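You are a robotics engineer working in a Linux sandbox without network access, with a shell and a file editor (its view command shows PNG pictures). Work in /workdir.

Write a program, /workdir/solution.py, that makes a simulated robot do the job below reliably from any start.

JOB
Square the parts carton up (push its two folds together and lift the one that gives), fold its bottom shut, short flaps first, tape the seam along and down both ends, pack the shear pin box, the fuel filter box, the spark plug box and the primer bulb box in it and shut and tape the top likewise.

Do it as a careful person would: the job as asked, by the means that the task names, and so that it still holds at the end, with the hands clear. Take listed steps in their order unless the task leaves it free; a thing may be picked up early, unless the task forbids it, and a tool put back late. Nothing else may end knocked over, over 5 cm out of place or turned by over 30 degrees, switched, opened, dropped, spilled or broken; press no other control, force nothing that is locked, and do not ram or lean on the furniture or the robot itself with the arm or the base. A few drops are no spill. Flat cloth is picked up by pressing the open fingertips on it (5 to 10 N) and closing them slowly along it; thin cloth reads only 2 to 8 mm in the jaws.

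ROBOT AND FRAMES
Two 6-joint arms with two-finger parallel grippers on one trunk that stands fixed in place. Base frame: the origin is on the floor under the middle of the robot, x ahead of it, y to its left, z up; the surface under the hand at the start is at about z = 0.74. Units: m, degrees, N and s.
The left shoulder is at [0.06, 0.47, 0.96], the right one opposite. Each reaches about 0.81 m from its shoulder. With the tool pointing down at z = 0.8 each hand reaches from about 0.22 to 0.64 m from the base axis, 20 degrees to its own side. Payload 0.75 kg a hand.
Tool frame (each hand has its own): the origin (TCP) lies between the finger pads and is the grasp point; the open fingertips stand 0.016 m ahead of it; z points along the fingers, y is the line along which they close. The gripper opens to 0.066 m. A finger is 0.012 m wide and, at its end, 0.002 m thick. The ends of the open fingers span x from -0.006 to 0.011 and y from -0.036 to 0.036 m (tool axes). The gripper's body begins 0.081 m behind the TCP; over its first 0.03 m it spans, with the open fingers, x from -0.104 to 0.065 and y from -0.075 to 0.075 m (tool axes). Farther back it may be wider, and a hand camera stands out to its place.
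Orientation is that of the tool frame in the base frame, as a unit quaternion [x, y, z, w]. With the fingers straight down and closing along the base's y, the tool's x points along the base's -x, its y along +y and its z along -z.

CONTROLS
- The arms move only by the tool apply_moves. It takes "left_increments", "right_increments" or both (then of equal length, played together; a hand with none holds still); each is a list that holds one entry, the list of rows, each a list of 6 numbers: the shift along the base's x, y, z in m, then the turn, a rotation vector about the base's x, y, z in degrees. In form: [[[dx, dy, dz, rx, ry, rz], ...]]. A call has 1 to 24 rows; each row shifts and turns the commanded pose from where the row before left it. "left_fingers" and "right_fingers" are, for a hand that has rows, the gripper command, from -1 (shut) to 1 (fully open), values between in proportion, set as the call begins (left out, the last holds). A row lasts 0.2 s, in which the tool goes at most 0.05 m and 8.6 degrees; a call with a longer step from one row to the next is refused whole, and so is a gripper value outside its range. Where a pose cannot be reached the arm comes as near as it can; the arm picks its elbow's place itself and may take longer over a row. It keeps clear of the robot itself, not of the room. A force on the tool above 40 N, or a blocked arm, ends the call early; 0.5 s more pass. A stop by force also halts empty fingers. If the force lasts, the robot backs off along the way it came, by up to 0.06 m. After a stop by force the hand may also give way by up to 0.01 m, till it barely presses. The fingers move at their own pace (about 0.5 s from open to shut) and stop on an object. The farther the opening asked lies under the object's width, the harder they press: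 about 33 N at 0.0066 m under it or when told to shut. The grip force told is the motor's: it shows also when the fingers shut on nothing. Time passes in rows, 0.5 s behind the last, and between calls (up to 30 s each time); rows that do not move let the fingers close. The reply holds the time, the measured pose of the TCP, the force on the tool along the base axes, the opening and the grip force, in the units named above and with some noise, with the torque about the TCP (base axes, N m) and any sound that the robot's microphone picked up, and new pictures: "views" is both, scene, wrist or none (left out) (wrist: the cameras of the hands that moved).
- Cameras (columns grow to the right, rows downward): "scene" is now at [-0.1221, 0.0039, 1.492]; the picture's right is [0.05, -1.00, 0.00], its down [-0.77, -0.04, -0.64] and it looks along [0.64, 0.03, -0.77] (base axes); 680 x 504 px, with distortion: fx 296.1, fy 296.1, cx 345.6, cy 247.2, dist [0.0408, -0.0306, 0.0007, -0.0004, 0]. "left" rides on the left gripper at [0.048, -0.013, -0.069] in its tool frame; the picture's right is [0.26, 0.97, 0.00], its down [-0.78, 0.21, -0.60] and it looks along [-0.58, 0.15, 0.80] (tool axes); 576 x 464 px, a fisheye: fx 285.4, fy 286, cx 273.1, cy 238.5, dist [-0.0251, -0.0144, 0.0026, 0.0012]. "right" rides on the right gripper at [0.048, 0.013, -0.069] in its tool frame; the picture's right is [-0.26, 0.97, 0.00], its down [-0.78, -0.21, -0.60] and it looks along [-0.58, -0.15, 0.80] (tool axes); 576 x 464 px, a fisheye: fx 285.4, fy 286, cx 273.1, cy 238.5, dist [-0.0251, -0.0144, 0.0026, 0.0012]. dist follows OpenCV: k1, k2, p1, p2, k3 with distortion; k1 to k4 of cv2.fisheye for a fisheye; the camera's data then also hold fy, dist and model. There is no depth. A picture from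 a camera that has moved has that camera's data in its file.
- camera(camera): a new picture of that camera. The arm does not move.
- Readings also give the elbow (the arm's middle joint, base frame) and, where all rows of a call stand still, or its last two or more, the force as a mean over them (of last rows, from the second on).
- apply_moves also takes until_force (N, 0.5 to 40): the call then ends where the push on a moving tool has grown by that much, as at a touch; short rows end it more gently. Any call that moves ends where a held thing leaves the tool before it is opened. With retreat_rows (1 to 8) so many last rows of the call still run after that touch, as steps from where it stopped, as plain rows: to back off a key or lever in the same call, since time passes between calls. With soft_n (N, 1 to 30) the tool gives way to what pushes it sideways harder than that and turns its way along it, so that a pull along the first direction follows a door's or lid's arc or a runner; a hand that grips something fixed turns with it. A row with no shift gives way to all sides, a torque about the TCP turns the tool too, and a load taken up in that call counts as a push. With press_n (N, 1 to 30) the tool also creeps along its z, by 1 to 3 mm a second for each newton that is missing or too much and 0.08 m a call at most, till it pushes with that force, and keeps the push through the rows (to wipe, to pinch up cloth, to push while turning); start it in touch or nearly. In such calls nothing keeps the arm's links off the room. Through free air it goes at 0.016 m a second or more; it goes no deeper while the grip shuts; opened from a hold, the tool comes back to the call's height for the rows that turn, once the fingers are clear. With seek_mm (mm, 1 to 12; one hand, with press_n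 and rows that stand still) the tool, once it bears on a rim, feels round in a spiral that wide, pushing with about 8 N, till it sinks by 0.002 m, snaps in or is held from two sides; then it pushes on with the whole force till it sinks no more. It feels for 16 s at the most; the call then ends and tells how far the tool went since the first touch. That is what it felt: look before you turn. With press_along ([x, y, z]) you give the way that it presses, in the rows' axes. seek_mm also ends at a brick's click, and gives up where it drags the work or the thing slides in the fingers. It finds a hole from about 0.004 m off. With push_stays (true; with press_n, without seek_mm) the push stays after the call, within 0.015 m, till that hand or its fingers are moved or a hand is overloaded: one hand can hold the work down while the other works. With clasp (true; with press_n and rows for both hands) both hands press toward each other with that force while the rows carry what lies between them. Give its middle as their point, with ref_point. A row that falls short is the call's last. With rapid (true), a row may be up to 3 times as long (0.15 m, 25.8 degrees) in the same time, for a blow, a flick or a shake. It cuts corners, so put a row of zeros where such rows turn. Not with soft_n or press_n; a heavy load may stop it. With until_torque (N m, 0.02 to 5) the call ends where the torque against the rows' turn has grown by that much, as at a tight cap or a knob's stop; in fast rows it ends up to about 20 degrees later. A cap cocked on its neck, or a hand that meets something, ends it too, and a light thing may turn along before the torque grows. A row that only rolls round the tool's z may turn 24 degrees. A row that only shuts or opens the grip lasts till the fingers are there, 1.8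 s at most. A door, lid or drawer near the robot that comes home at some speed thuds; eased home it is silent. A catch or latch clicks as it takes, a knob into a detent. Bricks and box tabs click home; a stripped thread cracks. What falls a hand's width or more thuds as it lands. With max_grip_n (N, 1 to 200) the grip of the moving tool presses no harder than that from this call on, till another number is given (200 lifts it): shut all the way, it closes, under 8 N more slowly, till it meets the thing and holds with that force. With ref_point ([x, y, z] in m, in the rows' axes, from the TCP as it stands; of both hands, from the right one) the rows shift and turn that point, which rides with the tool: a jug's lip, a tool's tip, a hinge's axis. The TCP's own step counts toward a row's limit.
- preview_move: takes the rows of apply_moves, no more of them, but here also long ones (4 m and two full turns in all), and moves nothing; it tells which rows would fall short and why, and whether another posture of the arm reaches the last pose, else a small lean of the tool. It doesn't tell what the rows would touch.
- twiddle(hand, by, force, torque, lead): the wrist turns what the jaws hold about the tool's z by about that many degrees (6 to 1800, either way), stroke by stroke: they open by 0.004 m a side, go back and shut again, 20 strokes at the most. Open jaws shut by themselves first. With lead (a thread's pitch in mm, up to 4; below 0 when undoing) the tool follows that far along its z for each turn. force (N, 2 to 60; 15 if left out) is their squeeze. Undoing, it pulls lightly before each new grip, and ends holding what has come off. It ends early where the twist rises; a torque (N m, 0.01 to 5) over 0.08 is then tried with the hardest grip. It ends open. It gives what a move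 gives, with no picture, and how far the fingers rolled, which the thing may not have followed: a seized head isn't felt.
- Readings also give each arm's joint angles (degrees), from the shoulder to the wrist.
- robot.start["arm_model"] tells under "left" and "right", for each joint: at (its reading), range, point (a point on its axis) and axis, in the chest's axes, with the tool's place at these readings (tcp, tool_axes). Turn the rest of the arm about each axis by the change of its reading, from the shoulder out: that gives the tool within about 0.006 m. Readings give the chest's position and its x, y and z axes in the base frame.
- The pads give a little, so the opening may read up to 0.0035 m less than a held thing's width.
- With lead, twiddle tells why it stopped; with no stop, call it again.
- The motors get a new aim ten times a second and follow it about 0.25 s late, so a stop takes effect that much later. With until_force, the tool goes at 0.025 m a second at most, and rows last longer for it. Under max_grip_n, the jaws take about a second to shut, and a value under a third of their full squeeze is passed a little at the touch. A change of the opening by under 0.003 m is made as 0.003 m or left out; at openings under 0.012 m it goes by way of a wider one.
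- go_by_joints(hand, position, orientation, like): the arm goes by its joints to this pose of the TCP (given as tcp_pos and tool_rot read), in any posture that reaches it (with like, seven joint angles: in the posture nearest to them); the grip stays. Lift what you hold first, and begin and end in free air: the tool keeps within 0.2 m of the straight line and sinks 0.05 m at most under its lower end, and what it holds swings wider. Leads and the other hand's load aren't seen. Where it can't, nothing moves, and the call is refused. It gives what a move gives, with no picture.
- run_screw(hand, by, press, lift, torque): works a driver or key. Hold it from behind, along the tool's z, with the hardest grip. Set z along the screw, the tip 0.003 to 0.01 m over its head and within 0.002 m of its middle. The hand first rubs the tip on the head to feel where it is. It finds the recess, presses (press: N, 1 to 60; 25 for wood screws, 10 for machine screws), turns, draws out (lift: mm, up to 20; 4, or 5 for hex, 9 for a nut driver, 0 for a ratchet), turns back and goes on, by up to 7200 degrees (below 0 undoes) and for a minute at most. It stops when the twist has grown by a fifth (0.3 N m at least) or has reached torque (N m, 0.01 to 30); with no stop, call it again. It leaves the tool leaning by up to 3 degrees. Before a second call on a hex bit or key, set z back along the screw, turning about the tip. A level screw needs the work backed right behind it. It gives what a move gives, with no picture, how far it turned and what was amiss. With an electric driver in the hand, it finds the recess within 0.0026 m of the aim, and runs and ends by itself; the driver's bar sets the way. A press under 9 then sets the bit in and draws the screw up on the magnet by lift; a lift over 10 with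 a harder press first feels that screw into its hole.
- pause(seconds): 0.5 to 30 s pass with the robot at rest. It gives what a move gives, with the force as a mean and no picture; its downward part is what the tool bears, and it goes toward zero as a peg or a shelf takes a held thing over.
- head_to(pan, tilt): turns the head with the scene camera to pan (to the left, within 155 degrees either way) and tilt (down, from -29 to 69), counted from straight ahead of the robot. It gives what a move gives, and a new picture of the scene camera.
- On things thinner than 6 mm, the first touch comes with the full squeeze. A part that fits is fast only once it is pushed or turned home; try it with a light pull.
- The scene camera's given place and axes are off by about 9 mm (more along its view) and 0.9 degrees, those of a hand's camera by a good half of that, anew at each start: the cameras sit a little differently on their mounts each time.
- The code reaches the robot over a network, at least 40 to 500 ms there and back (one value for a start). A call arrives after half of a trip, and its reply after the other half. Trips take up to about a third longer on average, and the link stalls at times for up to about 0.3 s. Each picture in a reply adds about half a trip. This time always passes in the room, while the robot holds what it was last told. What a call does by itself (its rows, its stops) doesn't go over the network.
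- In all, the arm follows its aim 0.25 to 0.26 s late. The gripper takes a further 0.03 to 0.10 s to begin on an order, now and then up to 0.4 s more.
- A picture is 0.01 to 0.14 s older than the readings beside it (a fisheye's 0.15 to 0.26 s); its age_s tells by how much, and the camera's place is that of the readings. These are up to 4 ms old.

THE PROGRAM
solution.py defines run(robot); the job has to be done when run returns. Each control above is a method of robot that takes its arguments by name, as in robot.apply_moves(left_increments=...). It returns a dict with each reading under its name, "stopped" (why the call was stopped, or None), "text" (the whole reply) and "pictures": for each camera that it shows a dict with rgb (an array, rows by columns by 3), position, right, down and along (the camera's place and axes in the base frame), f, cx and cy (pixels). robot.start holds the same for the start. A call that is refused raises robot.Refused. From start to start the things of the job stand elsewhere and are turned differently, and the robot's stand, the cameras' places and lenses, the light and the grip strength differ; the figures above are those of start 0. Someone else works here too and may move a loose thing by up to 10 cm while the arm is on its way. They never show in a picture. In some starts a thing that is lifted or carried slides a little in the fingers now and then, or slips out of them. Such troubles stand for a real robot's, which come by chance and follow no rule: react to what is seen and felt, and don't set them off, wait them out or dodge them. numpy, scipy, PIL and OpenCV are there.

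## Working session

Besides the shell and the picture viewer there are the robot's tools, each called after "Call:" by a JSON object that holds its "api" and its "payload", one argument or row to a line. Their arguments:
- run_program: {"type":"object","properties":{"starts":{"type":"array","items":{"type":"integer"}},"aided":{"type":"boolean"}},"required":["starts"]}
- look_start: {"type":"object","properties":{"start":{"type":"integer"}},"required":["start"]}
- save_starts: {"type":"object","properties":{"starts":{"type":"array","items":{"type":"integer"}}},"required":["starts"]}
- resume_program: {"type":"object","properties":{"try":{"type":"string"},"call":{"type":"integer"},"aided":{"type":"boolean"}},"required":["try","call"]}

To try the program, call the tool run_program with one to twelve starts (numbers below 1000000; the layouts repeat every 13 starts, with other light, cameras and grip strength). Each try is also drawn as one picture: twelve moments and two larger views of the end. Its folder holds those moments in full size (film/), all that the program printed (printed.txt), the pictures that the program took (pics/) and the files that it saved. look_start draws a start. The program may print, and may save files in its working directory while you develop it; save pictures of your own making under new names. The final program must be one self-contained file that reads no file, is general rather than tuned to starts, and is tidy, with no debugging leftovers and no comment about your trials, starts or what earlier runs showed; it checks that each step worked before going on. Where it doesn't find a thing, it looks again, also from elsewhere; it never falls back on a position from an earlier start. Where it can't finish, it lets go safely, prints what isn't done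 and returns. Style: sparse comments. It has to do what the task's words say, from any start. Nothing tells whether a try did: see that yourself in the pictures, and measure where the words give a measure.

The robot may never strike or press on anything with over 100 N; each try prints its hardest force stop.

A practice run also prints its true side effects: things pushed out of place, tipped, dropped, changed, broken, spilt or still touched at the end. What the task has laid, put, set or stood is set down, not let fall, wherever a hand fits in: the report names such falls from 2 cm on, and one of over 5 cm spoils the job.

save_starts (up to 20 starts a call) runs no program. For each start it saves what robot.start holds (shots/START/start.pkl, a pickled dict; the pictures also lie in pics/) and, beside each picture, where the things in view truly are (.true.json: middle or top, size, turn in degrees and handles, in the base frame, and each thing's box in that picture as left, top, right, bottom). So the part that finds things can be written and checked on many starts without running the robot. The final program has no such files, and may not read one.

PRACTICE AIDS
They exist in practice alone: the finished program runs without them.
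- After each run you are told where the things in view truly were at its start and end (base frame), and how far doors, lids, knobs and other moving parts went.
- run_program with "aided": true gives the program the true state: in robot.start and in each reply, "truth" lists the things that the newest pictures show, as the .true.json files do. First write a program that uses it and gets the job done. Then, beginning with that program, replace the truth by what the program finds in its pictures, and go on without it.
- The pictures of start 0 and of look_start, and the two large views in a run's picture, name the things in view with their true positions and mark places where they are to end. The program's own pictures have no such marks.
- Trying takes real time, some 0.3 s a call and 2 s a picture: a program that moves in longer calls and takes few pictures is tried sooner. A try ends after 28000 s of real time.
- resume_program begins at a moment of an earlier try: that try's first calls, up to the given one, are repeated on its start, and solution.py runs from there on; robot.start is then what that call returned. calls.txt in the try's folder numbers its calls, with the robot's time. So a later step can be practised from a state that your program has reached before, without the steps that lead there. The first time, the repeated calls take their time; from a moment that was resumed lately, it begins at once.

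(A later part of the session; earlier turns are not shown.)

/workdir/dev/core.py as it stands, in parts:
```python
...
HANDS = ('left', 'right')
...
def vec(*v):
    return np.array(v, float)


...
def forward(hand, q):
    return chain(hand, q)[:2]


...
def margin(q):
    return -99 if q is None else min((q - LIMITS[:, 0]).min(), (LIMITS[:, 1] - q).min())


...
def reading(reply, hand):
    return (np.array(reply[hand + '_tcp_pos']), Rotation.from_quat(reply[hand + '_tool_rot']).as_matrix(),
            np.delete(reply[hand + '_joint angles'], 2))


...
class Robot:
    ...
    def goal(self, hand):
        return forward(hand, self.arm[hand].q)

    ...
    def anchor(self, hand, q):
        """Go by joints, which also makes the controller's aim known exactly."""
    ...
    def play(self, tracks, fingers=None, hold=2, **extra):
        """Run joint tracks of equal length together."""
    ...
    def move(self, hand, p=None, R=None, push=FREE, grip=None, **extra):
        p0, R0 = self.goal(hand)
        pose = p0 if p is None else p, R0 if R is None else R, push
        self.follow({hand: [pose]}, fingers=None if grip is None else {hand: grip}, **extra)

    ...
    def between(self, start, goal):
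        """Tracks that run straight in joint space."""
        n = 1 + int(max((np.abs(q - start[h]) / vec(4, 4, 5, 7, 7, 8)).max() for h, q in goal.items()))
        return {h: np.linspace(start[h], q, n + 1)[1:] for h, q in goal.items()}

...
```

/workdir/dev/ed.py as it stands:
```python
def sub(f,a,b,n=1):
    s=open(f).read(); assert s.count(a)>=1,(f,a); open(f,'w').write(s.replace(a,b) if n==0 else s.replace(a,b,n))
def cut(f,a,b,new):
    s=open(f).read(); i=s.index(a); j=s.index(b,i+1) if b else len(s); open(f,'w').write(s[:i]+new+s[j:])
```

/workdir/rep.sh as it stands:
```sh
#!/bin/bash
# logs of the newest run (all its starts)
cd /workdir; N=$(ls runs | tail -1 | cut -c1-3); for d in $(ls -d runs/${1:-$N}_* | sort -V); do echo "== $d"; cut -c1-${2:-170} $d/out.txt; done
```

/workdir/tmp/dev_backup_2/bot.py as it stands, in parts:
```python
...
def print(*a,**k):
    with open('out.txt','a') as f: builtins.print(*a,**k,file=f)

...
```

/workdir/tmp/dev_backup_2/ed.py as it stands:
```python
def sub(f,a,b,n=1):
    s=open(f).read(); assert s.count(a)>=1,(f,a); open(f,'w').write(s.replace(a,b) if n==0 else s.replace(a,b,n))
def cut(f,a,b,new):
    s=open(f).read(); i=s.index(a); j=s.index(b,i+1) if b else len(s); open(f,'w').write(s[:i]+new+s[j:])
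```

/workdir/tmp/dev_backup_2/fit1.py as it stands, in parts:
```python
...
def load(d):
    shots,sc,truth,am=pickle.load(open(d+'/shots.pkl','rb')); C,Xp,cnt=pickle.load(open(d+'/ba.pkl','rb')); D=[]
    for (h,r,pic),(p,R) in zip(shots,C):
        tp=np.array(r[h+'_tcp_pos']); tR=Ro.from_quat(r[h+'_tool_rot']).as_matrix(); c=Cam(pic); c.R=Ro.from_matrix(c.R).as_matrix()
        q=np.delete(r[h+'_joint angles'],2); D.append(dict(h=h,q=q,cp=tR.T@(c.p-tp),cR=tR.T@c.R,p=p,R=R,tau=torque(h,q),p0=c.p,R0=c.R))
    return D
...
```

```bash
cd /workdir; cat dev/drive.py; cat dev/dry2.py; cat r.sh cfg.sh tmp/all.sh
```

```text
"""dev driver: CFG file decides where to resume; checkpoints after each step"""
import glob,traceback,sys
from dbg import *
import job,plan,work,see,unfold
from job import *
STRICT.clear()
def f3(c): return f"{c.stance[:3]} ({c.x*1e3:.0f},{c.y*1e3:.0f},{c.yaw:.1f}) a{c.alpha:.0f} s{c.short:.0f} l{c.left:.0f} r{c.right:.0f}"
SAID=[0]
def say(*a):
    log('   >',f'[{BOT[0].api.n}]',*a); SAID[0]+=1
    if SAID[0]>14: raise KeyError('too many retries')
job.print=say
_fc=Scene.fit_carton
BOT=[None]; VERB=[0]
def fit_carton(self,views,guess,*free):
    c,s=_fc(self,views,guess,*free); b=BOT[0]; T=b.api.truth
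    g=lambda *ns:'/'.join(f"{T[n]['now']:.0f}" if n in T else '?' for n in ns); e='top' if c.stance=='sitting' else 'bottom'
    log(f'   [{b.api.n}] fit {f3(c)} d({(c.x-guess.x)*1e3:.0f},{(c.y-guess.y)*1e3:.0f},{c.yaw-guess.yaw:.1f}) q{s:.2f} | a{g("left wall")} s{g(f"left {e} flap",f"right {e} flap")} l{g(f"front {e} flap",f"back {e} flap")}') if VERB[0] or 'short' in free or s<.92 or np.hypot(c.x-guess.x,c.y-guess.y)>.008 or abs(c.yaw-guess.yaw)>3 else 0
    pickle.dump((views,guess,free,c,dict(T)),open(f'fit{b.api.n:04d}.pkl','wb'))
    return c,s
Scene.fit_carton=fit_carton
_it=Job.is_taped
def tabs(scene,views,c):
    a=c.R[:,0]; lid=c.top+.004*Z
    s=lambda f:''.join('#' if k else '.' for k in f)
    return ' '.join([s(scene.tape_on(views,lid+LONG*o-.002*Z,-Z,o,.07)[::2]) for o in (a,-a)]+[f'{scene.tape_on(views,lid-.09*a,a,Z,.18).mean():.2f}'])
def is_taped(self):
    from PIL import Image
    r=_it(self); c=self.scene.carton; pickle.dump((self.views,c,self.scene),open(f'walls{self.api.n}.pkl','wb'))
    log(f'   [{self.api.n}] taped',r,tabs(self.scene,self.views,c),''.join(w[0] for l in self.heard for w in l[7:].split(', '))[-40:]); self.heard.clear()
    Image.fromarray(unfold.unfold(self.views,c)).save(f'walls{self.api.n}.png'); return r
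Job.is_taped=is_taped
_sh=Job.see_held
def see_held(self,h,name,inhand):
    look=self.look; got=[]
    self.look=lambda *a: got.extend(look(*a)) or got
    try:
        r=_sh(self,h,name,inhand); d=(r.c-inhand.c)*1e3; w=turn_of(r.R@inhand.R.T)[1]
        if r is inhand or norm(d)>3.5 or abs(w)>4: log(f'   [{self.api.n}] held',name[:5],'unseen' if r is inhand else (d.round(),round(w)))
        return r
    finally: del self.look; pickle.dump((got,name,inhand,self.scene),open(f'held{self.api.n}.pkl','wb'))
Job.see_held=see_held
_ip=Scene.is_packed
def is_packed(self,name,views,box):
    from PIL import Image
    b=BOT[0]; r=_ip(self,name,views,box); pickle.dump((name,views,box,self),open(f'in{b.api.n}.pkl','wb')); Image.fromarray(views[0].rgb).save(f'in{b.api.n}.png')
    t=b.api.truth.get(name); c=b.api.truth.get('inside')
    if t and c:
        d=(np.array(t['centre'])-np.array(c['top']))@self.carton.R-(box.c-self.carton.c)@self.carton.R
        log(f'   [{b.api.n}] in',name[:5],r,(d[:2]*1e3).round(),round((t['centre'][2]-.74-box.half[2])*1e3),round(wrap(t['yaw']-box.yaw,180)),t.get('tilt',''))
    return r
Scene.is_packed=is_packed
import hashlib,copy as _copy
LOOKS=[]; _look=Robot.look
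def look(self,*hands):
    vs=_look(self,*hands); o=[]
    for v in vs: w=_copy.copy(v); w.rgb=hashlib.md5(np.ascontiguousarray(v.rgb)).hexdigest(); o.append(w)
    s=self.scene; LOOKS.append((self.api.n,o,s and (s.carton,s.gun,dict(s.boxes),s.z))); return vs
Robot.look=look
def looks(run):
    """{call: (views, scene)} of an earlier run"""
    from PIL import Image
    d='/workdir/runs/'+run; L,scene=pickle.load(open(d+'/looks.pkl','rb')); pics={}; out={}
    for f in glob.glob(d+'/pics/*.png'): a=np.array(Image.open(f).convert('RGB')); pics[hashlib.md5(a).hexdigest()]=a
    for n,vs,st in L:
        for v in vs: v.rgb=pics.get(v.rgb)
        s=_copy.copy(scene)
        if st: s.carton,s.gun,s.boxes,s.z=st
        out[n]=vs,s
    return out
def run(robot):
    cfg=json.load(open('/workdir/dev/cfg.json')); b=BOT[0]=Job(Spy(robot)); first=0
    S=int(os.getcwd().split('start')[-1].split('_')[0])
    try: go(b,cfg,S)
    except Exception as e:
        log('FAILED',WHAT[0],'|',e,'|',' < '.join(f'{t.name}:{t.lineno}' for t in traceback.extract_tb(e.__traceback__)[::-1][:6])); shot(b,'fail'); brief(b,'at')
    finally: pickle.dump((LOOKS,b.scene),open('looks.pkl','wb'))
WHAT=['']
def go(b,cfg,S):
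    first=0
    FILM[:]=cfg.get('film',[])
    if cfg.get('pre'): exec(cfg['pre'],{**globals(),'b':b,'S':S})
    if cfg.get('cal'):
        d='/workdir/runs/009_start0' if S==0 else f'/workdir/runs/052_start{S}'
        b.arm,b.api.n,b.api.truth,_=pickle.load(open(d+'/ck_cal.pkl','rb'))
        from data import load
        v,T,cal,pts=load(S)
        for h in HANDS: b.arm[h].q=b.arm[h].q-b.arm[h].offset
        b.take_stock(v,cal,pts); first=1; save(b,1)
    elif cfg.get('run'):
        first=cfg['step']; st,b.api.n,b.api.truth=pickle.load(open(f"/workdir/runs/{cfg['run']}_start{S}/ck{cfg.get('ck',first):02d}.pkl",'rb'))
        b.__dict__.update(st)
        if cfg.get('replan'): exec(cfg['replan'])
    for i,(what,act,*args) in enumerate(b.steps()):
        if i<first: continue
        if i>=cfg.get('stop',99): break
        WHAT[0]=what; act(*args)
        save(b,i+1,what)
        if cfg.get('snap',1) and i>0 and (i>=6 or cfg.get('snap')==2): shot(b,f'{i:02d}')
def shot(b,tag):
    from PIL import Image
    Image.fromarray(b.api.camera(camera='scene')['pictures']['scene']['rgb']).save(f's{b.api.n:04d}_{tag}_scene.png')
def save(b,i,what=''):
    b.call('pause',seconds=.5)
    pickle.dump(({k:v for k,v in b.__dict__.items() if k not in('api','reply','views','put_back')},b.api.n,b.api.truth),open(f'ck{i:02d}.pkl','wb'))
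    open('ck.txt','a').write(f"{i}:{b.api.n} "); log(f"ck{i} {b.api.n}") if i in (1,5,7,10,13,15,19,22,24) or VERB[0] else 0
    if i==1:
        P=b.plan; f=lambda p:f'({p[0]:.3f},{p[1]:.3f},{p[2]:.0f})'
        log('   flat',f(P.flat),'fold',f(P.fold),'seal',f(P.seal),'pack',f(P.pack),''.join(h[0] for h in P.packer.values()),'rest',((P.rest.c-b.gun_place.c)[:2]*100).round().astype(int),round(P.rest.yaw),{k:round(float(v),1) for k,v in P.strain.items() if v>.3})
def once(b):
    p=Job.persist; Job.persist=lambda s,a,d,tries=3,hands=HANDS:p(s,a,d,1 if hands is HANDS else tries,hands)
def trace_tape(b,cams=('left','right')):
    """log every play while the gun is held"""
    import inspect
    from PIL import Image
    play=Robot.play
    def p(self,tracks,*a,**k):
        n0=len(self.heard); play(self,tracks,*a,**k)
        if self is b and any(f.function.startswith('tape') for f in inspect.stack()[1:6]):
            c=b.scene.carton; grip=GUN_GRIP; top=c.top+.002*Z
            o=[]
            for P,R in (b.pose('right'),b.goal('right')):
                r=(P+R@((ROLLER-GRIP)@grip)-top)@c.R; u=(R@grip.T)[:,0]@c.R
                o.append(f"s{r[0]*1e3:.0f} m{r[1]*1e3:.0f} z{r[2]*1e3:.0f} p{np.degrees(np.arctan2(u[2],-u[0])):.0f}")
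            l=(b.spot('left',TIP)-top)@c.R
            if 'right' in tracks or VERB[0]: log(f"   [{b.api.n}] {o[0]} | {o[1]} F{np.round(b.reply['right_force']@c.R).astype(int)} w{b.width('right')*1e3:.1f} {' '.join(x[7:] for x in self.heard[n0:])}")
            if cams and 'right' in tracks and abs(int(o[0].split()[0][1:]))<135 and int(o[0].split()[2][1:])<-25:
                vs=b.look(*cams); pickle.dump((vs,c),open(f'tp{b.api.n:04d}.pkl','wb'))
                for v in vs: Image.fromarray(v.rgb).save(f'tp{b.api.n:04d}_{v.hand}.png')
    Job.play=p
def film(b,name,first=0):
    """a scene picture and the carton's true pose after every play within a motion"""
    import inspect
    play=Robot.play; n=[0]
    def p(self,tracks,*a,**k):
        play(self,tracks,*a,**k)
        if self is b and any(f.function==name for f in inspect.stack(0)[1:6]):
            n[0]+=1
            if n[0]>first:
                shot(b,name); T=b.api.fresh; w=next((T[k] for k in T if k.endswith('wall')),{}); i=T.get('inside',{})
                log(f"   [{b.api.n}]",i.get('top'),i.get('yaw'),np.round(w.get('axis',0),2),*[f"{k[0]}{k.split()[1][0]}{T[k]['now']:.0f}" for k in T if k.endswith('flap') and abs(T[k]['now'])>3],*[f"{h[0]} e{((b.pose(h)[0]-b.goal(h)[0])*1e3).round().astype(int)} w{b.width(h)*1e3:.1f}" for h in tracks])
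    Job.play=p
import inspect
_call=Robot.call; FILM=[]
def call(self,name,**k):
    """every call goes to trace.txt; a scene picture after stops and in the motions named in FILM"""
    r=_call(self,name,**k)
    if self is BOT[0] and name!='pause':
        st=[f for f in inspect.stack(0)[1:10] if f.function not in('play','follow','both','move','travel','shift','roll','mind_stop')]
        where='<'.join(f'{f.function}:{f.lineno}' for f in st[:2]); j=lambda v:','.join(str(int(round(x))) for x in v); o=f"[{self.api.n}] {where}"
        for h in HANDS:
            if h+'_increments' in k or k.get('hand')==h:
                o+=f" |{h[0]} q{j(self.joints(h))} e{j((self.pose(h)[0]-self.goal(h)[0])*1e3)} F{j(r[h+'_force'])} w{self.width(h)*1e3:.1f}"
        o+=' '+' '.join(l[7:] for l in r['text'].splitlines() if l.startswith('heard'))
        odd=r['stopped'] or 'out of reach' in r['text']
        if odd: log('     ',o)
        if odd or st[0].function in FILM and self.scene.carton.stance in FILM:
            shot(self,st[0].function); T=self.api.fresh; i=T.get('inside',{})
            o+=f" || {i.get('top')} {i.get('yaw')} "+' '.join(f"{k[0]}{k.split()[1][0]}{T[k]['now']:.0f}" for k in T if k.endswith('flap') and abs(T[k]['now'])>3 and (k.split()[1]=='top')==(self.scene.carton.stance=='sitting'))
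        open('trace.txt','a').write(o+'\n')
    return r
Robot.call=call
"""offline pass through the job with perfect perception"""
import sys,traceback
from data import *
import job
from job import *
job.print=lambda *a: builtins.print('   >',*a)
NOISE=0; rng=np.random.default_rng(0)
class Dry(Job):
    def __init__(s,scene):
        s.scene=scene; s.arm={h:Arm(h) for h in HANDS}; s.held={h:GUN[:0] for h in HANDS}; s.heard=[]; s.put_back={}; s.worst=(0,''); s.n=0
        for h in HANDS: s.arm[h].q=HOME
    def play(s,tracks,*a,**k):
        import inspect
        if inspect.stack()[1].function=='travel':
            c=s.crowding(tracks)
            if c>s.worst[0]: s.worst=(round(c,1),inspect.stack()[2].function)
        for h,t in tracks.items(): s.arm[h].q=np.array(t[-1][:6]); assert margin(s.arm[h].q)>0,(h,s.arm[h].q)
        s.n+=1
    def anchor(s,h,q): s.arm[h].q=q
    def pose(s,h): return s.goal(h)
    def joints(s,h): return s.arm[h].q
    def width(s,h): return 0.03
    def settle(s,*a,**k): pass
    def expect(s,ok,why):
        if not ok and not any(w in why for w in('missed','jams','not take','caught')): raise Failed(why)
    views=[]
    def look(s,*h): return list(h)
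    def box_below(s,h,name): return s.scene.boxes[name]
    def gun_is_there(s): return True
    def see_box(s,name,views=None):
        if views is None: assert s.watch(s.scene.boxes[name].c,s.facing(s.scene.boxes[name].c))
        return s.scene.boxes[name]
    def see_gun(s,views=None): assert s.watch(s.scene.gun.c,['right']); return s.scene.gun
    def see_carton(s,*free,hands=HANDS):
        assert len(s.watch(s.scene.carton.c,hands))==len(hands); c=s.scene.carton; k=NOISE*(len(hands)==2)
        s.scene.carton=replace(c,x=c.x+k*.005*rng.normal(),y=c.y+k*.005*rng.normal(),yaw=c.yaw+k*2.5*rng.normal(),alpha=c.alpha+k*3*rng.normal()*('alpha' in free))
        return s.scene.carton
    def see_held(s,h,name,inhand): return inhand
    def call(s,*a,**k): pass
    def withdraw(s,*h): raise
    def is_taped(s): return True
    def put_box(s,h,name,inhand,box,above):
        if above<.09: builtins.print('     ',h,name,'to',box.c[:2].round(2),round(box.yaw))
        super().put_box(h,name,inhand,box,above)
    def slide(s,*a): builtins.print('      slide',a[0],np.round(a[1:],2)); super().slide(*a)
    def drag_gun(s,to,R): builtins.print('      drag',round(np.degrees(np.arccos(-R[2,2]))),round(heading(R[:,1]))-90,to.c[:2].round(2),round(to.yaw)); super().drag_gun(to,R)
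Scene.is_packed=lambda *a:True
from copy import deepcopy
from collections import Counter
for S in map(int,sys.argv[1:]):
  sc0=pickle.load(open(f'../tmp/scene{S}.pkl','rb')); t=time.time(); builtins.print('layout',S); f=f'../tmp/plan{S}.pkl'; fails=Counter(); pr=builtins.print
  for it in range(1+int(os.environ.get('MC',0))):
    sc=deepcopy(sc0); b=Dry(sc); NOISE=it>0; what='plan'
    if it: builtins.print=lambda *a:0
    try:
        if os.path.exists(f) and (it or not os.environ.get('NEW')): b.plan=pickle.load(open(f,'rb'))
        else:
            b.plan=P=Plan(sc); pickle.dump(b.plan,open(f,'wb')); g=lambda p:f'({p[0]:.3f},{p[1]:.3f},{p[2]:.0f})'
            builtins.print('   flat',g(P.flat),'fold',g(P.fold),'seal',g(P.seal),'pack',g(P.pack),''.join(h[0] for h in P.packer.values()),'rest',((P.rest.c-sc.gun.c)[:2]*100).round().astype(int),round(P.rest.yaw),{k:round(float(v),1) for k,v in P.strain.items() if v>.3})
        b.gun_place=sc.gun; steps=b.steps()[1:]
        if it: sc.boxes=dict(parked); steps=steps[4:]
        for what,act,*args in steps:
            if 'gun ready' in what: parked=dict(sc.boxes)
            b.worst=(0,''); act(*args)
            if b.worst[0]>4.5: fails['crowd '+what+' '+b.worst[1]]+=1
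    except Exception as e:
        fails['FAILED '+what+' | '+str(e).split('[')[0]+' | '+' < '.join(f'{t.name}:{t.lineno}' for t in traceback.extract_tb(e.__traceback__)[::-1][:5])]+=1
        if not it: break
  builtins.print=pr
  for k,v in fails.items(): pr('  ',v,k)
  pr(f'   {time.time()-t:.0f}s')
#!/bin/bash
./rep.sh $1 ${2:-160} | grep -v "held thing left the tool; the commanded pose is now the measured one$\|let_go:19.<fold_short\|^ck\|heard: snap\|it does not come out right"
#!/bin/bash
# cfg.sh cal [stop] | cfg.sh RUN STEP [stop] | cfg.sh new [snap]
if [ "$1" = cal ]; then echo "{\"cal\":1,\"stop\":${2:-99}}"; elif [ "$1" = new ]; then echo "{\"snap\":${2:-1}}"; else echo "{\"run\":\"$1\",\"step\":$2,\"stop\":${3:-99}}"; fi > /workdir/dev/cfg.json
cd /workdir/dev; export PYTHONPATH=.:$PYTHONPATH
(python3 dry2.py 0 1 2 3 4 5 6 > ../tmp/oa.txt & python3 dry2.py 7 8 9 10 11 12 > ../tmp/ob.txt; wait); grep -h "layout\|FAIL\|crowd" ../tmp/oa.txt ../tmp/ob.txt | cut -c1-200 | tr '\n' ';'
```

```bash
cd /workdir/dev; PYTHONPATH=.:$PYTHONPATH python3 - <<'E'
from ed import *
sub('core.py','''            for h in HANDS:
                p, R = bot.goal(h)
                bot.move(h, vec(p[0], p[1], 1.08), grip=1, step=.04, hold=0)
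                bot.anchor(h, targets[h])
''','''            for h in HANDS:
                q, lift = bot.arm[h].q, np.clip(130 * (1.08 - bot.goal(h)[0][2]), 0, 20)
                bot.play(bot.between({h: q}, {h: q + lift * vec(0, -1, 0, 0, 1, 0)}), fingers={h: 1}, hold=0)
                bot.anchor(h, targets[h])
''')
from core import *
import pickle,glob
for f in sorted(glob.glob('../shots/*/start.pkl'),key=lambda s:int(s.split('/')[2])):
    s=pickle.load(open(f,'rb')); o=[]
    for h in HANDS:
        q=reading(s,h)[2]; p=forward(h,q)[0]; lift=np.clip(130*(1.08-p[2]),0,20); q2=q+lift*vec(0,-1,0,0,1,0)
        o.append((forward(h,q2)[0].round(2).tolist(),round(margin(q2))))
    print(f.split('/')[2],o)
E
cd ..; cat tp.sh; grep -n "tape:\|along_lid\|meet_wall\|fold_long" runs/096_start6/trace.txt | awk -F'[][]' '$2>=360 && $2<=400' | cut -c1-170
```

```text
0 [([0.31, 0.16, 1.08], 30), ([0.3, -0.15, 1.08], 30)]
1 [([0.32, 0.15, 1.08], 28), ([0.3, -0.17, 1.08], 31)]
2 [([0.29, 0.04, 1.08], 17), ([0.43, -0.37, 1.08], 31)]
3 [([0.37, 0.28, 1.07], 33), ([0.29, -0.04, 1.08], 17)]
4 [([0.3, 0.16, 1.08], 30), ([0.4, -0.29, 1.07], 31)]
5 [([0.31, 0.13, 1.08], 27), ([0.35, -0.36, 1.06], 37)]
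6 [([0.39, 0.38, 1.07], 34), ([0.32, -0.59, 1.04], 38)]
7 [([0.33, 0.22, 1.07], 32), ([0.27, -0.11, 1.08], 28)]
8 [([0.32, 0.24, 1.07], 34), ([0.28, -0.08, 1.08], 24)]
9 [([0.26, 0.12, 1.08], 29), ([0.32, -0.14, 1.08], 28)]
10 [([0.31, 0.17, 1.08], 30), ([0.3, -0.19, 1.08], 31)]
11 [([0.31, 0.16, 1.08], 30), ([0.34, -0.22, 1.07], 32)]
12 [([0.27, 0.11, 1.08], 28), ([0.3, -0.18, 1.08], 31)]
13 [([0.3, 0.18, 1.07], 32), ([0.34, -0.21, 1.07], 31)]
15 [([0.32, 0.09, 1.09], 20), ([0.36, -0.33, 1.08], 33)]
16 [([0.35, 0.32, 1.07], 35), ([0.31, -0.1, 1.09], 22)]
19 [([0.32, 0.37, 1.07], 34), ([0.36, -0.61, 1.07], 33)]
29 [([0.31, 0.28, 1.07], 35), ([0.28, -0.05, 1.08], 19)]
42 [([0.32, 0.3, 1.07], 35), ([0.28, -0.04, 1.08], 17)]
#!/bin/bash
# tape calls of a run, tersely
grep "meet_wall\|tape:\|along_lid" /workdir/runs/$1/trace.txt | grep "|r" | awk '{split($2,f,/[:<]/); printf "%s %s %s %s %s%s%s; ", $1,substr(f[1],1,1),$5,$7,$8,$9,$10}'; echo
241:[368] tape:540<shut_and_tape:261 |l q44,18,111,88,27,-109 e-3,1,2 F2,-3,16 w66.0 
242:[369] tape:541<shut_and_tape:261 |r q37,31,45,21,56,-40 e-1,-1,1 F-14,-10,-11 w21.8 
243:[370] tape:542<shut_and_tape:261 |r q38,29,62,26,43,-47 e1,0,-5 F7,5,-3 w21.7 
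244:[371] settle:352<tape:543 |r q38,29,61,25,44,-46 e1,-1,-4 F0,0,-6 w21.7 
245:[372] settle:352<tape:543 |r q38,29,61,25,44,-46 e0,-1,0 F0,0,-6 w21.7 
246:[373] meet_wall:526<tape:545 |r q39,28,63,24,43,-45 e0,0,2 F6,2,-5 w21.7 
247:[374] meet_wall:526<tape:545 |r q39,27,64,24,42,-45 e1,-1,1 F8,3,-3 w21.8 
248:[375] meet_wall:526<tape:545 |r q40,27,65,23,41,-44 e3,-1,-2 F14,7,-1 w21.8 
249:[376] meet_wall:526<tape:545 |r q40,26,65,23,41,-45 e3,-2,1 F10,4,-2 w21.8 
250:[377] meet_wall:526<tape:545 |r q40,26,66,22,41,-44 e4,-3,0 F5,0,-6 w21.8 
251:[378] meet_wall:526<tape:545 |r q41,26,67,22,40,-44 e5,-4,0 F12,6,0 w22.0 rip
252:[379] meet_wall:526<tape:545 |r q41,25,67,22,40,-43 e5,-4,0 F14,6,-1 w22.3 
253:[380] tape:546<shut_and_tape:261 |r q41,25,64,20,43,-41 e4,-3,3 F8,0,-4 w22.4 rip
254:[381] tape:548<shut_and_tape:261 |r q42,25,58,18,48,-38 e1,-2,5 F4,0,-5 w22.4 rip
255:[382] tape:550<shut_and_tape:261 |r q42,25,57,19,50,-36 e-7,2,10 F-3,-4,-8 w21.8 rip
256:[383] tape:553<shut_and_tape:261 |r q42,25,54,17,52,-35 e0,-1,4 F7,7,0 w21.8 
257:[384] along_lid:517<tape:555 |r q43,24,57,17,51,-35 e-3,-1,2 F3,2,4 w21.8 rip
258:[385] along_lid:517<tape:555 |r q43,24,57,17,51,-35 e-4,-2,0 F4,2,5 w21.8 
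259:[386] tape:557<shut_and_tape:261 |r q45,23,60,15,49,-32 e-5,0,0 F-1,-1,-1 w21.8 rip
260:[387] along_lid:517<tape:562 |r q42,25,56,25,55,-32 e-5,0,0 F-4,-3,-3 w21.8 rip
261:[388] along_lid:517<tape:562 |r q42,25,56,24,55,-32 e-3,-1,-1 F-4,-3,-2 w21.8 
262:[389] tape:564<shut_and_tape:261 |l q30,30,90,61,67,-112 e-1,0,1 F5,-2,22 w66.0 
263:[390] along_lid:517<tape:567 |r q48,20,64,20,50,-26 e-5,0,0 F4,3,4 w21.7 rip, rip
264:[391] along_lid:517<tape:567 |r q55,16,69,14,46,-18 e-4,1,-1 F2,3,4 w21.7 rip, rip
265:[392] tape:568<shut_and_tape:261 |r q82,17,80,-55,44,23 e59,-23,51 F0,0,7 w21.8 rip
266:[393] tape:568<shut_and_tape:261 |r q93,27,81,-79,57,35 e0,1,2 F1,-4,-2 w21.8 
267:[394] tape:570<shut_and_tape:261 |r q98,31,75,-79,62,36 e-1,3,13 F0,-1,-4 w21.7 rip
268:[395] tape:570<shut_and_tape:261 |r q99,32,74,-79,63,36 e-2,3,12 F1,3,-3 w21.7 
269:[396] meet_wall:526<tape:572 |r q97,32,75,-80,63,36 e6,1,8 F-1,0,-7 w21.8 
270:[397] meet_wall:526<tape:572 |r q97,32,76,-80,62,37 e3,1,8 F-1,-2,-8 w21.8 
271:[398] meet_wall:526<tape:572 |r q97,31,76,-80,62,37 e1,2,9 F-3,7,-3 w21.8 
272:[399] meet_wall:526<tape:572 |r q97,31,77,-80,62,37 e0,3,8 F-5,11,-2 w22.0 
273:[400] meet_wall:526<tape:572 |r q96,30,77,-80,61,37 e-1,3,9 F-5,8,-3 w22.2 
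```

```bash
cd /workdir; awk -F'[][]' '$2>=400 && $2<=470' runs/096_start6/trace.txt | cut -c1-150; ./r.sh 096_start6 | head -40; ls runs/096_start6 | head -80 | tr '\n' ' '
```

```text
[400] meet_wall:526<tape:572 |r q96,30,77,-80,61,37 e-1,3,9 F-5,8,-3 w22.2 
[401] meet_wall:526<tape:572 |r q96,30,78,-80,61,37 e-1,3,9 F-5,11,-4 w22.7 
[402] meet_wall:526<tape:572 |r q96,29,78,-79,61,36 e-1,2,7 F-4,4,-6 w23.2 
[403] meet_wall:526<tape:572 |r q95,28,78,-79,60,35 e-4,2,7 F-4,3,-6 w23.4 rip
[404] meet_wall:526<tape:572 |r q95,28,78,-79,60,35 e-5,4,9 F-4,3,-5 w23.6 
[405] meet_wall:526<tape:572 |r q94,27,78,-80,59,34 e-3,3,16 F-6,10,0 w23.8 rip
[406] tape:574<shut_and_tape:261 |r q95,27,80,-83,58,37 e-9,6,32 F-9,10,7 w23.6 
[408] withdraw:66<persist:37 |l q30,29,90,60,67,-110 e-2,0,1 F-6,3,2 w66.0 |r q95,27,79,-85,59,39 e0,2,13 F-1,5,-3 w23.6 
[409] rise:55<lay_down:244 |r q95,24,69,-77,61,23 e0,1,7 F-1,2,-4 w23.6 
[410] anchor:268<rise:58 |r q95,24,69,-76,61,22 e-1,0,4 F-1,4,-2 w23.6 
[411] lay_gun:485<lay_down:245 |l q29,-20,111,-2,78,2 e3,4,-1 F-1,-1,4 w66.0 
[412] lay_gun:485<lay_down:245 |r q15,11,71,37,44,-69 e-36,-11,138 F4,1,-2 w22.8 snap
[413] lay_gun:485<lay_down:245 |r q15,24,71,38,44,-70 e0,-1,2 F1,1,0 w21.8 
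[414] lay_gun:486<lay_down:245 |r q15,28,81,50,33,-85 e1,-2,4 F-1,0,-4 w21.8 
[415] lay_gun:488<lay_down:245 |r q27,43,73,-19,35,-108 e-1,1,65 F1,1,0 w21.8 
[416] lay_gun:488<lay_down:245 |r q30,51,76,-52,31,-101 e0,-1,2 F-1,-1,1 w21.8 
[417] lay_gun:490<lay_down:245 |r q30,51,76,-52,31,-101 e-1,-1,0 F-3,-2,-2 w21.8 
[418] let_go:191<release_gun:460 |r q31,51,76,-52,31,-101 e-2,0,-1 F0,0,-1 w66.0 
[419] release_gun:462<lay_gun:491 |r q31,43,76,-43,36,-112 e-2,2,-1 F-1,0,-5 w66.0 
[420] let_go:191<withdraw:77 |l q29,-20,112,-1,78,1 e2,5,-4 F2,-1,-1 w66.0 
[421] rise:55<withdraw:78 |l q29,-20,108,-2,82,2 e3,4,-4 F2,0,-1 w66.0 
[422] anchor:268<rise:58 |l q29,-20,107,0,83,0 e-1,1,-2 F-3,2,-5 w66.0 
[423] watch:145<look_at:99 |l q45,1,86,5,79,-20 e-1,0,-2 F-6,6,-4 w66.0 |r q47,6,80,5,80,-19 e0,1,0 F7,6,2 w66.0 
[424] watch:145<look_at:99 |l q45,1,86,5,79,-20 e-1,0,-2 F-2,0,-1 w66.0 |r q47,6,80,5,80,-19 e-1,0,0 F-2,0,-1 w66.0 
[428] face:157<is_taped:158 |l q29,-20,111,0,79,0 e0,1,0 F2,-2,2 w66.0 |r q18,49,45,45,87,-92 e0,0,3 F-2,-1,-1 w66.0 
[431] face:157<is_taped:158 |l q29,-33,111,0,79,0 e-26,16,60 F0,2,2 w66.0 |r q78,37,33,-25,96,88 e-2,-16,133 F0,-4,-1 w66.0 
[432] face:157<is_taped:158 |l q29,-20,111,0,79,0 e-1,1,-2 F-2,1,-2 w66.0 |r q78,51,33,-25,96,88 e0,0,-1 F2,14,3 w66.0 
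[435] fold_long:416<shut_and_tape:257 |l q14,33,68,54,91,-104 e-1,1,0 F-12,3,-1 w66.0 |r q37,-9,122,40,34,-58 e1,0,-1 F8,5,1 w66.0 
[436] fold_long:417<shut_and_tape:257 |l q17,36,76,56,82,-111 e0,1,2 F5,0,0 w66.0 |r q40,1,124,58,23,-76 e-1,-1,0 F3,0,0 w66.0 
[437] settle:352<fold_long:418 |l q17,36,76,56,82,-111 e0,0,1 F2,0,-1 w66.0 |r q40,2,124,57,23,-75 e0,-1,-2 F0,1,-1 w66.0 
[438] settle:352<fold_long:418 |r q40,2,124,57,23,-75 e1,0,0 F2,1,0 w66.0 
[439] fold_long:419<shut_and_tape:257 |l q23,35,76,57,78,-107 e-2,1,-2 F0,0,-4 w66.0 |r q44,9,113,47,23,-62 e-1,-1,0 F-6,-6,-1 w66.0 
[440] fold_long:420<shut_and_tape:257 |l q26,35,75,58,75,-105 e-1,-1,1 F1,-1,-1 w66.0 |r q48,23,97,39,23,-51 e-3,0,-1 F3,3,11 w65.8 
[441] fold_long:422<shut_and_tape:257 |l q32,38,75,60,69,-105 e-2,0,0 F3,-2,11 w66.0 
[442] fold_long:425<shut_and_tape:257 |l q44,17,109,84,27,-104 e-1,0,-2 F5,-3,0 w66.0 
[443] settle:352<fold_long:426 |l q44,17,109,83,27,-103 e-1,1,-2 F1,-1,-1 w66.0 
[444] settle:352<fold_long:426 |l q44,17,109,83,27,-103 e0,1,0 F-2,1,-1 w66.0 
[445] fold_long:427<shut_and_tape:257 |l q44,18,110,87,27,-108 e-1,2,1 F0,0,14 w66.0 
[446] fold_long:428<shut_and_tape:257 |r q38,-8,119,38,34,-55 e2,2,1 F7,6,-1 w66.0 
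[447] watch:145<look_at:99 |r q47,6,80,5,80,-19 e0,0,0 F-2,-3,-3 w66.0 
[450] watch:145<look_at:99 |r q16,22,75,5,69,-18 e0,-1,2 F-3,-1,-2 w66.0 
[453] grip_gun:449<take_gun:476 |r q30,43,73,-41,38,-114 e1,2,1 F-9,-5,2 w66.0 
[454] grip_gun:451<take_gun:476 |r q30,48,74,-46,34,-107 e0,3,4 F-3,-2,0 w66.0 
[457] settle:352<grip_gun:453 |r q30,48,74,-46,34,-107 e1,-1,0 F-4,-2,0 w66.0 
[458] settle:352<grip_gun:453 |r q30,48,74,-47,34,-107 e1,2,1 F1,1,-1 w66.0 
[459] settle:352<grip_gun:453 |r q30,48,74,-47,34,-107 e0,-1,-1 F-2,-2,0 w66.0 
[460] grip_gun:454<take_gun:476 |r q30,52,74,-50,32,-102 e-1,-1,-1 F4,3,-2 w66.0 
[461] grip_gun:455<take_gun:476 |r q30,52,73,-50,32,-102 e0,0,0 F-1,-1,-2 w21.8 
[462] take_gun:478<take_gun:250 |r q22,40,68,2,41,-104 e2,0,-67 F-8,-3,-1 w0.0  || [0.412, 0.016, 0.901] 158.0 rb95 fb91 bb91
[465] withdraw:66<persist:37 |r q22,40,68,2,41,-104 e0,0,0 F5,2,1 w0.0 
[466] let_go:191<withdraw:77 |r q22,40,68,2,42,-104 e-1,0,0 F5,2,2 w30.0 
[467] rise:55<withdraw:78 |r q22,42,25,1,83,-103 e-2,-1,-5 F-11,-4,-6 w30.0 
[468] anchor:268<rise:58 |r q22,43,23,1,83,-103 e-1,0,6 F7,3,4 w30.0 
[469] watch:145<look_at:99 |r q15,23,73,5,70,-19 e0,-1,-1 F9,2,2 w66.0 
calls.txt ck.txt ck01.pkl ck02.pkl ck03.pkl ck04.pkl ck05.pkl ck06.pkl ck07.pkl ck08.pkl ck09.pkl ck10.pkl ck11.pkl ck12.pkl ck13.pkl ck14.pkl ck15.pkl ck16.pkl ck17.pkl ck18.pkl ck19.pkl ck20.pkl ck21.pkl ck22.pkl ck23.pkl ck24.pkl film film.png fit0224.pkl fit0235.pkl fit0246.pkl fit0251.pkl fit0270.pkl fit0287.pkl fit0302.pkl fit0319.pkl fit0335.pkl fit0352.pkl fit0427.pkl fit0449.pkl fit0533.pkl fit0552.pkl fit0566.pkl fit0637.pkl fit0659.pkl fit0672.pkl fit0704.pkl fit0733.pkl fit0766.pkl fit0798.pkl fit0834.pkl fit0854.pkl fit0874.pkl fit0890.pkl fit0957.pkl held124.pkl held152.pkl held179.pkl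 held62.pkl held692.pkl held722.pkl held784.pkl held821.pkl held91.pkl in704.pkl in704.png in733.pkl in733.png in766.pkl in766.png in798.pkl in798.png in834.pkl in834.png looks.pkl out.txt pics printed.txt s0311_let_go_scene.png s0463_take_gun_scene.png ls: cannot access 'runs/096_start6_*': No such file or directory
```

```bash
cd /workdir; for r in 096_start6 096_start11 096_start12 092_start7 091_start9; do echo == $r; grep "|r" runs/$r/trace.txt | grep "tape:5[67]\|tape:57" | grep -v along_lid | awk '{split($2,f,/[:<]/); printf "%s %s%s %s %s %s%s; ", $1,substr(f[1],1,1),f[2],$5,$6,$7,$8}' | cut -c1-2600; echo; done; cat runs/096_start6/out.txt | cut -c1-200 | grep -v "^ck"
```

```text
== 096_start6
[392] t568 e59,-23,51 F0,0,7 w21.8rip; [393] t568 e0,1,2 F1,-4,-2 w21.8; [394] t570 e-1,3,13 F0,-1,-4 w21.7rip; [395] t570 e-2,3,12 F1,3,-3 w21.7; [396] m526 e6,1,8 F-1,0,-7 w21.8; [397] m526 e3,1,8 F-1,-2,-8 w21.8; [398] m526 e1,2,9 F-3,7,-3 w21.8; [399] m526 e0,3,8 F-5,11,-2 w22.0; [400] m526 e-1,3,9 F-5,8,-3 w22.2; [401] m526 e-1,3,9 F-5,11,-4 w22.7; [402] m526 e-1,2,7 F-4,4,-6 w23.2; [403] m526 e-4,2,7 F-4,3,-6 w23.4rip; [404] m526 e-5,4,9 F-4,3,-5 w23.6; [405] m526 e-3,3,16 F-6,10,0 w23.8rip; [406] t574 e-9,6,32 F-9,10,7 w23.6; [608] t568 e57,-23,47 F0,2,9 w21.8rip,; [609] t568 e0,-2,-3 F0,4,0 w22.0rip; [610] t570 e-1,-2,4 F1,-3,-5 w21.7rip; [611] m526 e0,-2,1 F-2,3,-5 w21.8; [612] m526 e-1,-1,1 F-4,6,-4 w22.1; [613] m526 e-1,-1,1 F-3,4,-5 w22.6; [614] m526 e0,-2,-2 F-2,-2,-9 w23.2; [615] m526 e-1,-2,-1 F-3,0,-7 w23.5; [616] m526 e-3,-1,-1 F-5,4,-5 w23.8rip; [617] m526 e-5,0,0 F-3,4,-5 w23.9; [618] t574 e-4,-1,2 F-4,2,-3 w24.2rip; [619] t575 e-5,-2,3 F-6,8,-3 w24.6rip; [620] t579 e-3,-3,-1 F-5,-1,-6 w24.7; [621] t579 e-3,-1,0 F-5,7,-4 w24.7snap; [925] t568 e57,-21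,44 F0,2,10 w22.4rip,; [926] t568 e-2,-4,-9 F2,-4,0 w23.2rip; [927] t570 e-3,-2,-2 F-2,6,-5 w21.8rip; [928] m526 e5,-3,-4 F-2,6,-5 w21.8; [929] m526 e2,-3,-5 F-3,4,-6 w21.8; [930] m526 e0,-3,-4 F-2,2,-5 w21.8; [931] m526 e-3,-3,-4 F-3,1,-7 w22.0; [932] m526 e-3,-2,-4 F-4,6,-5 w22.4; [933] m526 e-3,-3,-5 F-3,-1,-7 w23.0; [934] m526 e-3,-2,-6 F-4,4,-6 w23.4rip; [935] m526 e-5,-2,-4 F-4,4,-6 w23.8rip; [936] m526 e-7,-1,-3 F-7,8,-6 w24.0; [937] m526 e-8,0,-2 F-5,4,-6 w24.2rip; [938] t574 e-8,-1,-1 F-7,2,-5 w24.7rip; [939] t575 e-8,1,0 F-6,7,-3 w24.8snap,; [940] t579 e-6,-1,-5 F-6,5,-8 w25.1; [941] t579 e-7,0,-5 F-5,7,-7 w25.3snap; 

== 096_start11
[350] t568 e59,-21,47 F-1,2,9 w21.8rip; [351] t568 e0,0,-2 F1,1,0 w22.1rip; [352] t570 e-2,1,4 F1,-2,-4 w21.6rip; [353] m526 e-1,0,0 F-2,1,-5 w21.6; [354] m526 e-2,1,1 F-5,7,-5 w21.8; [355] m526 e-3,0,2 F-4,4,-5 w22.1rip; [356] m526 e-3,1,2 F-7,6,-4 w22.6; [357] m526 e-2,0,0 F-4,2,-6 w23.3; [358] m526 e-5,1,-2 F-5,2,-7 w23.3; [359] m526 e-6,1,0 F-5,1,-7 w23.8; [360] t574 e-5,0,3 F-7,4,-4 w24.0rip; [361] t575 e-6,1,3 F-6,4,-4 w24.2rip; [362] t579 e-4,-1,-1 F-5,5,-6 w24.2; [363] t579 e-5,1,0 F-7,6,-4 w24.2snap; [641] t568 e59,-24,43 F-1,1,10 w22.1rip,; [642] t568 e2,-4,-9 F1,-2,-2 w22.8rip; [643] t570 e0,-2,-1 F-1,0,-4 w21.8rip; [644] m526 e3,-3,-3 F-3,6,-5 w21.8; [645] m526 e1,-3,-4 F-5,5,-6 w21.8; [646] m526 e-1,-2,-3 F-4,4,-6 w22.1rip; [647] m526 e0,-2,-3 F-5,9,-6 w22.3; [648] m526 e-1,-2,-4 F-3,4,-7 w22.8; [649] m526 e-1,-2,-5 F-5,8,-6 w23.5; [650] m526 e-4,-2,-5 F-6,4,-6 w23.5rip; [651] m526 e-6,-1,-4 F-8,8,-5 w23.8; [652] t574 e-6,-1,-1 F-6,4,-3 w24.0rip; [653] t575 e-5,-1,-1 F-8,4,-4 w24.2rip,; [654] t579 e-3,-2,-5 F-6,4,-8 w24.5; [655] t579 e-4,-1,-5 F-7,5,-7 w24.5snap; 

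== 096_start12
[339] t568 e59,-25,50 F0,1,9 w21.6rip; [340] t568 e1,0,1 F0,1,0 w21.8; [341] t570 e0,2,8 F0,2,-6 w21.6rip; [342] m526 e3,1,4 F-4,10,-4 w21.6; [343] m526 e1,2,6 F-2,0,-5 w21.6; [344] m526 e-1,2,4 F-4,6,-4 w21.6; [345] m526 e-3,3,7 F-6,8,-4 w21.8rip; [346] m526 e-4,3,6 F-4,3,-5 w22.1; [347] m526 e-3,3,6 F-4,3,-5 w22.5; [348] m526 e-3,3,5 F-6,7,-4 w23.1; [349] m526 e-5,3,3 F-5,3,-7 w23.1; [350] m526 e-7,4,4 F-5,0,-8 w23.1; [351] t574 e-8,4,7 F-7,3,-4 w23.3rip; [352] t575 e-9,5,9 F-6,2,-4 w23.3rip; [353] t579 e-7,4,4 F-8,8,-5 w23.7; [354] t579 e-6,4,6 F-8,4,-6 w23.7; [355] t579 e-8,5,5 F-8,4,-6 w23.7snap; [638] t568 e58,-25,41 F-1,-3,10 w22.5rip,; [639] t568 e3,-5,-9 F2,-2,0 w22.7; [640] t570 e1,-3,-4 F0,0,-5 w21.6rip; [641] m526 e3,-4,-5 F-3,6,-5 w21.6; [642] m526 e1,-4,-4 F-4,5,-5 w21.6rip; [643] m526 e-1,-4,-3 F-4,3,-4 w21.8; [644] m526 e-2,-2,-4 F-4,6,-4 w22.1; [645] m526 e-2,-3,-5 F-5,4,-6 w22.5; [646] m526 e-3,-3,-5 F-5,2,-6 w22.9; [647] m526 e-3,-2,-7 F-7,10,-6 w23.1; [648] m526 e-6,-2,-6 F-6,0,-7 w23.3; [649] m526 e-6,-1,-5 F-8,3,-6 w23.7; [650] m526 e-9,1,-5 F-9,8,-5 w23.9; [651] t574 e-7,-1,-3 F-7,4,-4 w24.4rip; [652] t575 e-7,-1,-2 F-6,2,-5 w24.6snap,; [653] t579 e-5,-2,-6 F-6,2,-8 w24.8; [654] t579 e-7,-2,-6 F-8,2,-7 w24.8snap; 

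== 092_start7
[424] t561 e58,-21,46 F0,2,10 w21.9rip,; [425] t561 e0,-2,-4 F0,0,0 w22.3rip; [426] t563 e-2,0,4 F0,0,-4 w21.7rip; [427] m526 e2,0,1 F-3,6,-4 w21.7rip; [428] m526 e0,1,0 F-2,4,-4 w21.8; [429] m526 e-2,1,0 F-6,8,-4 w21.9; [430] m526 e-3,0,-1 F-5,6,-5 w22.3; [431] m526 e-1,0,-2 F-4,4,-6 w23.0; [432] m526 e-2,0,-2 F-4,6,-4 w23.4rip; [433] m526 e-4,0,-2 F-6,4,-5 w23.6; [434] m526 e-5,1,-1 F-7,8,-4 w24.0; [435] t567 e-5,0,2 F-6,2,-4 w24.2rip; [436] t568 e-5,1,3 F-5,4,-4 w24.6rip; [437] t572 e-3,0,-3 F-5,-1,-8 w24.7; [438] t572 e-4,2,-1 F-7,5,-6 w24.7snap; [439] t574 e0,1,-3 F0,0,-9 w22.7; [440] t574 e0,2,-2 F1,4,-3 w22.7; [716] t561 e56,-28,42 F-2,-4,8 w22.5rip,; [717] t561 e0,-1,-9 F2,-3,-1 w22.8rip; [718] t563 e-1,1,-2 F0,2,-4 w21.8rip; [719] m526 e4,0,-5 F-3,5,-6 w21.8; [720] m526 e1,0,-5 F-2,7,-6 w21.9; [721] m526 e-1,0,-5 F-4,10,-4 w21.9; [722] m526 e-2,0,-4 F-4,6,-5 w22.2; [723] m526 e-2,0,-5 F-5,8,-6 w22.7; [724] m526 e-3,1,-5 F-4,6,-5 w23.2rip; [725] m526 e-4,2,-4 F-5,8,-6 w23.3rip; [726] m526 e-6,3,-4 F-7,8,-5 w23.6; [727] m526 e-6,3,-3 F-6,6,-6 w24.2; [728] m526 e-7,3,-3 F-5,4,-6 w24.7rip; [729] t567 e-7,3,-1 F-6,5,-6 w25.0rip; [730] t568 e-6,2,-2 F-8,6,-4 w25.6snap,; [731] t572 e-4,1,-6 F-5,3,-7 w25.8; [732] t572 e-5,3,-5 F-6,7,-6 w25.8snap; [733] t574 e0,2,-7 F0,2,-10 w22.7; [734] t574 e0,2,-7 F-1,0,-6 w22.7; 

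== 091_start9
[333] t560 e-1,-3,8 F0,-3,-6 w21.8rip; [334] m523 e1,-2,4 F-2,3,-5 w21.8; [335] m523 e-1,-3,2 F-5,9,-5 w21.8; [336] m523 e-2,-2,2 F-8,11,-4 w21.8rip; [337] m523 e-3,-2,3 F-3,2,-5 w21.8; [338] m523 e-5,-2,3 F-7,10,-4 w22.2rip; [339] m523 e-6,-1,2 F-6,9,-5 w22.6; [340] m523 e-6,-1,1 F-7,7,-5 w23.3; [341] m523 e-8,-1,-1 F-6,2,-8 w23.3rip; [342] t564 e-9,-1,6 F-8,7,-4 w23.3rip; [343] t565 e-10,-1,7 F-6,2,-4 w23.3rip; [344] t569 e-7,-1,1 F-6,6,-8 w23.7; [345] t569 e-7,-1,3 F-6,8,-4 w23.7; [346] t569 e-8,0,2 F-5,2,-7 w23.7snap; [347] t571 e-1,-2,0 F1,-2,-8 w21.8; [619] t560 e0,-1,-3 F1,0,-4 w21.8rip; [620] m523 e2,-3,-7 F-3,6,-5 w21.8; [621] m523 e-1,-3,-7 F-5,5,-6 w21.8rip; [622] m523 e-2,-2,-7 F-7,12,-6 w21.8; [623] m523 e-3,-2,-6 F-6,6,-5 w22.2; [624] m523 e-4,-2,-6 F-8,9,-5 w22.6; [625] m523 e-3,-1,-6 F-4,0,-6 w22.9; [626] m523 e-6,0,-7 F-5,2,-7 w22.9; [627] m523 e-9,0,-6 F-9,9,-4 w23.3; [628] t564 e-9,-1,-3 F-6,3,-5 w23.3rip; [629] t565 e-9,-1,-2 F-8,2,-5 w24.1snap,; [630] t569 e-7,-1,-8 F-7,7,-7 w24.1; [631] t569 e-6,-1,-7 F-8,11,-6 w24.1; [632] t569 e-8,0,-2 F-8,7,-3 w24.1snap; [633] t571 e0,0,-10 F0,-3,-8 w21.8; 

   flat (0.450,-0.010,-90) fold (0.405,0.020,-90) seal (0.410,0.010,-22) pack (0.400,0.060,0) llll rest [-12  -4] -8 {'leaflet': 0.5, 'edge': 1.1, 'overhang': 1.2, 'table': 1.9, 'limits': 0.4, 'load':
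   > [73] not yet: it does not come out right
   > [162] not yet: it does not come out right
   [179] held prime (array([3., 0., 4.]), 0)
   > [204] not yet: it does not come out right
   [235] fit lyi (456,6,-86.9) a0 s0 l0 r0 d(6,16,3.1) q0.98 | a2 s0/0 l0/0
   > [235] not yet: it does not come out right
   [287] fit sta (416,21,-91.8) a48 s0 l0 r0 d(11,1,-1.5) q0.97 | a48 s0/0 l1/-4
  !! call 310 stopped in row 4 (left hand): the held thing left the tool; the commanded pose is now the measured one
      [310] let_go:191<fold_short:369 |l q41,27,89,14,55,-146 e1,2,-1 F-1,2,0 w17.9 |r q44,32,80,12,58,-142 e0,-1,0 F2,1,3 w18.0 
   [319] fit sta (409,20,-88.7) a90 s89 l-1 r0 d(-0,0,0.6) q0.98 | a88 s96/95 l1/-4
  !! call 412 heard: snap
   [434] taped False ################.. ######............ 1.00 rrrrrrrrrrrrrrrs
   > [434] not yet: the roller is caught
  !! call 462 stopped in row 15 (right hand): the held thing left the tool; the commanded pose is now the measured one
      [462] take_gun:478<take_gun:250 |r q22,40,68,2,41,-104 e2,0,-67 F-8,-3,-1 w0.0 
   > [468] not yet: stopped in row 15 (right hand): the held thing left the tool; the commanded pose is now the measured one
   [533] fit sta (384,29,-21.1) a90 s89 l90 r90 d(-31,13,-0.2) q0.98 | a89 s95/95 l90/90
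   [539] taped False ################.. ######............ 1.00 
   > [539] not yet: the roller is caught
   [566] fit sta (409,12,-19.6) a90 s89 l90 r90 d(-1,2,3.1) q0.98 | a89 s95/95 l90/90
  !! call 621 heard: snap
   [644] taped True ################.. ################.. 1.00 rrrrrrrrrrrrrrrrs
   [692] held shear (array([-5.,  0.,  3.]), 0)
   [704] in shear True [ 3. -1.] 9 0 1
   [722] held fuel  (array([2., 0., 4.]), 0)
   [733] in fuel  True [-2. -4.] 8 1 11
  !! call 749 stopped in row 1 (left hand): the held thing left the tool; the commanded pose is now the measured one
      [749] put_in:290<persist:34 |l q-38,6,132,0,43,-1 e0,-1,-37 F-2,-3,-1 w0.0 
   [766] in spark False [-115.  599.] 0 -53 0
   > [766] not yet: stopped in row 1 (left hand): the held thing left the tool; the commanded pose is now the measured one
   [784] held spark (array([-2.,  0.,  5.]), 0)
   [798] in spark True [-1. -1.] 42 -1 10
   [821] held prime (array([-2.,  0.,  4.]), 0)
   [834] in prime True [5. 0.] 7 0 11
  !! call 865 stopped in row 5 (right hand): the held thing left the tool; the commanded pose is now the measured one
      [865] let_go:191<fold_short:369 |l q50,32,105,57,30,-114 e1,1,-1 F0,1,0 w17.6 |r q43,47,71,20,30,-41 e2,0,2 F-2,-2,4 w19.2 
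   [874] fit sit (412,3,-21.5) a90 s91 l-54 r-50 d(1,-6,0.5) q0.97 | a89 s97/95 l-51/-49
   [890] fit sit (404,-1,-19.6) a90 s91 l90 r90 d(-7,-5,1.9) q0.98 | a89 s97/95 l91/91
  !! call 939 heard: snap, rip
  !! call 941 heard: snap
   [964] taped True ################## ################## 1.00 rrrrrrrrrrrrrrrrrsrs
   > [983] not yet: it does not come out right
```

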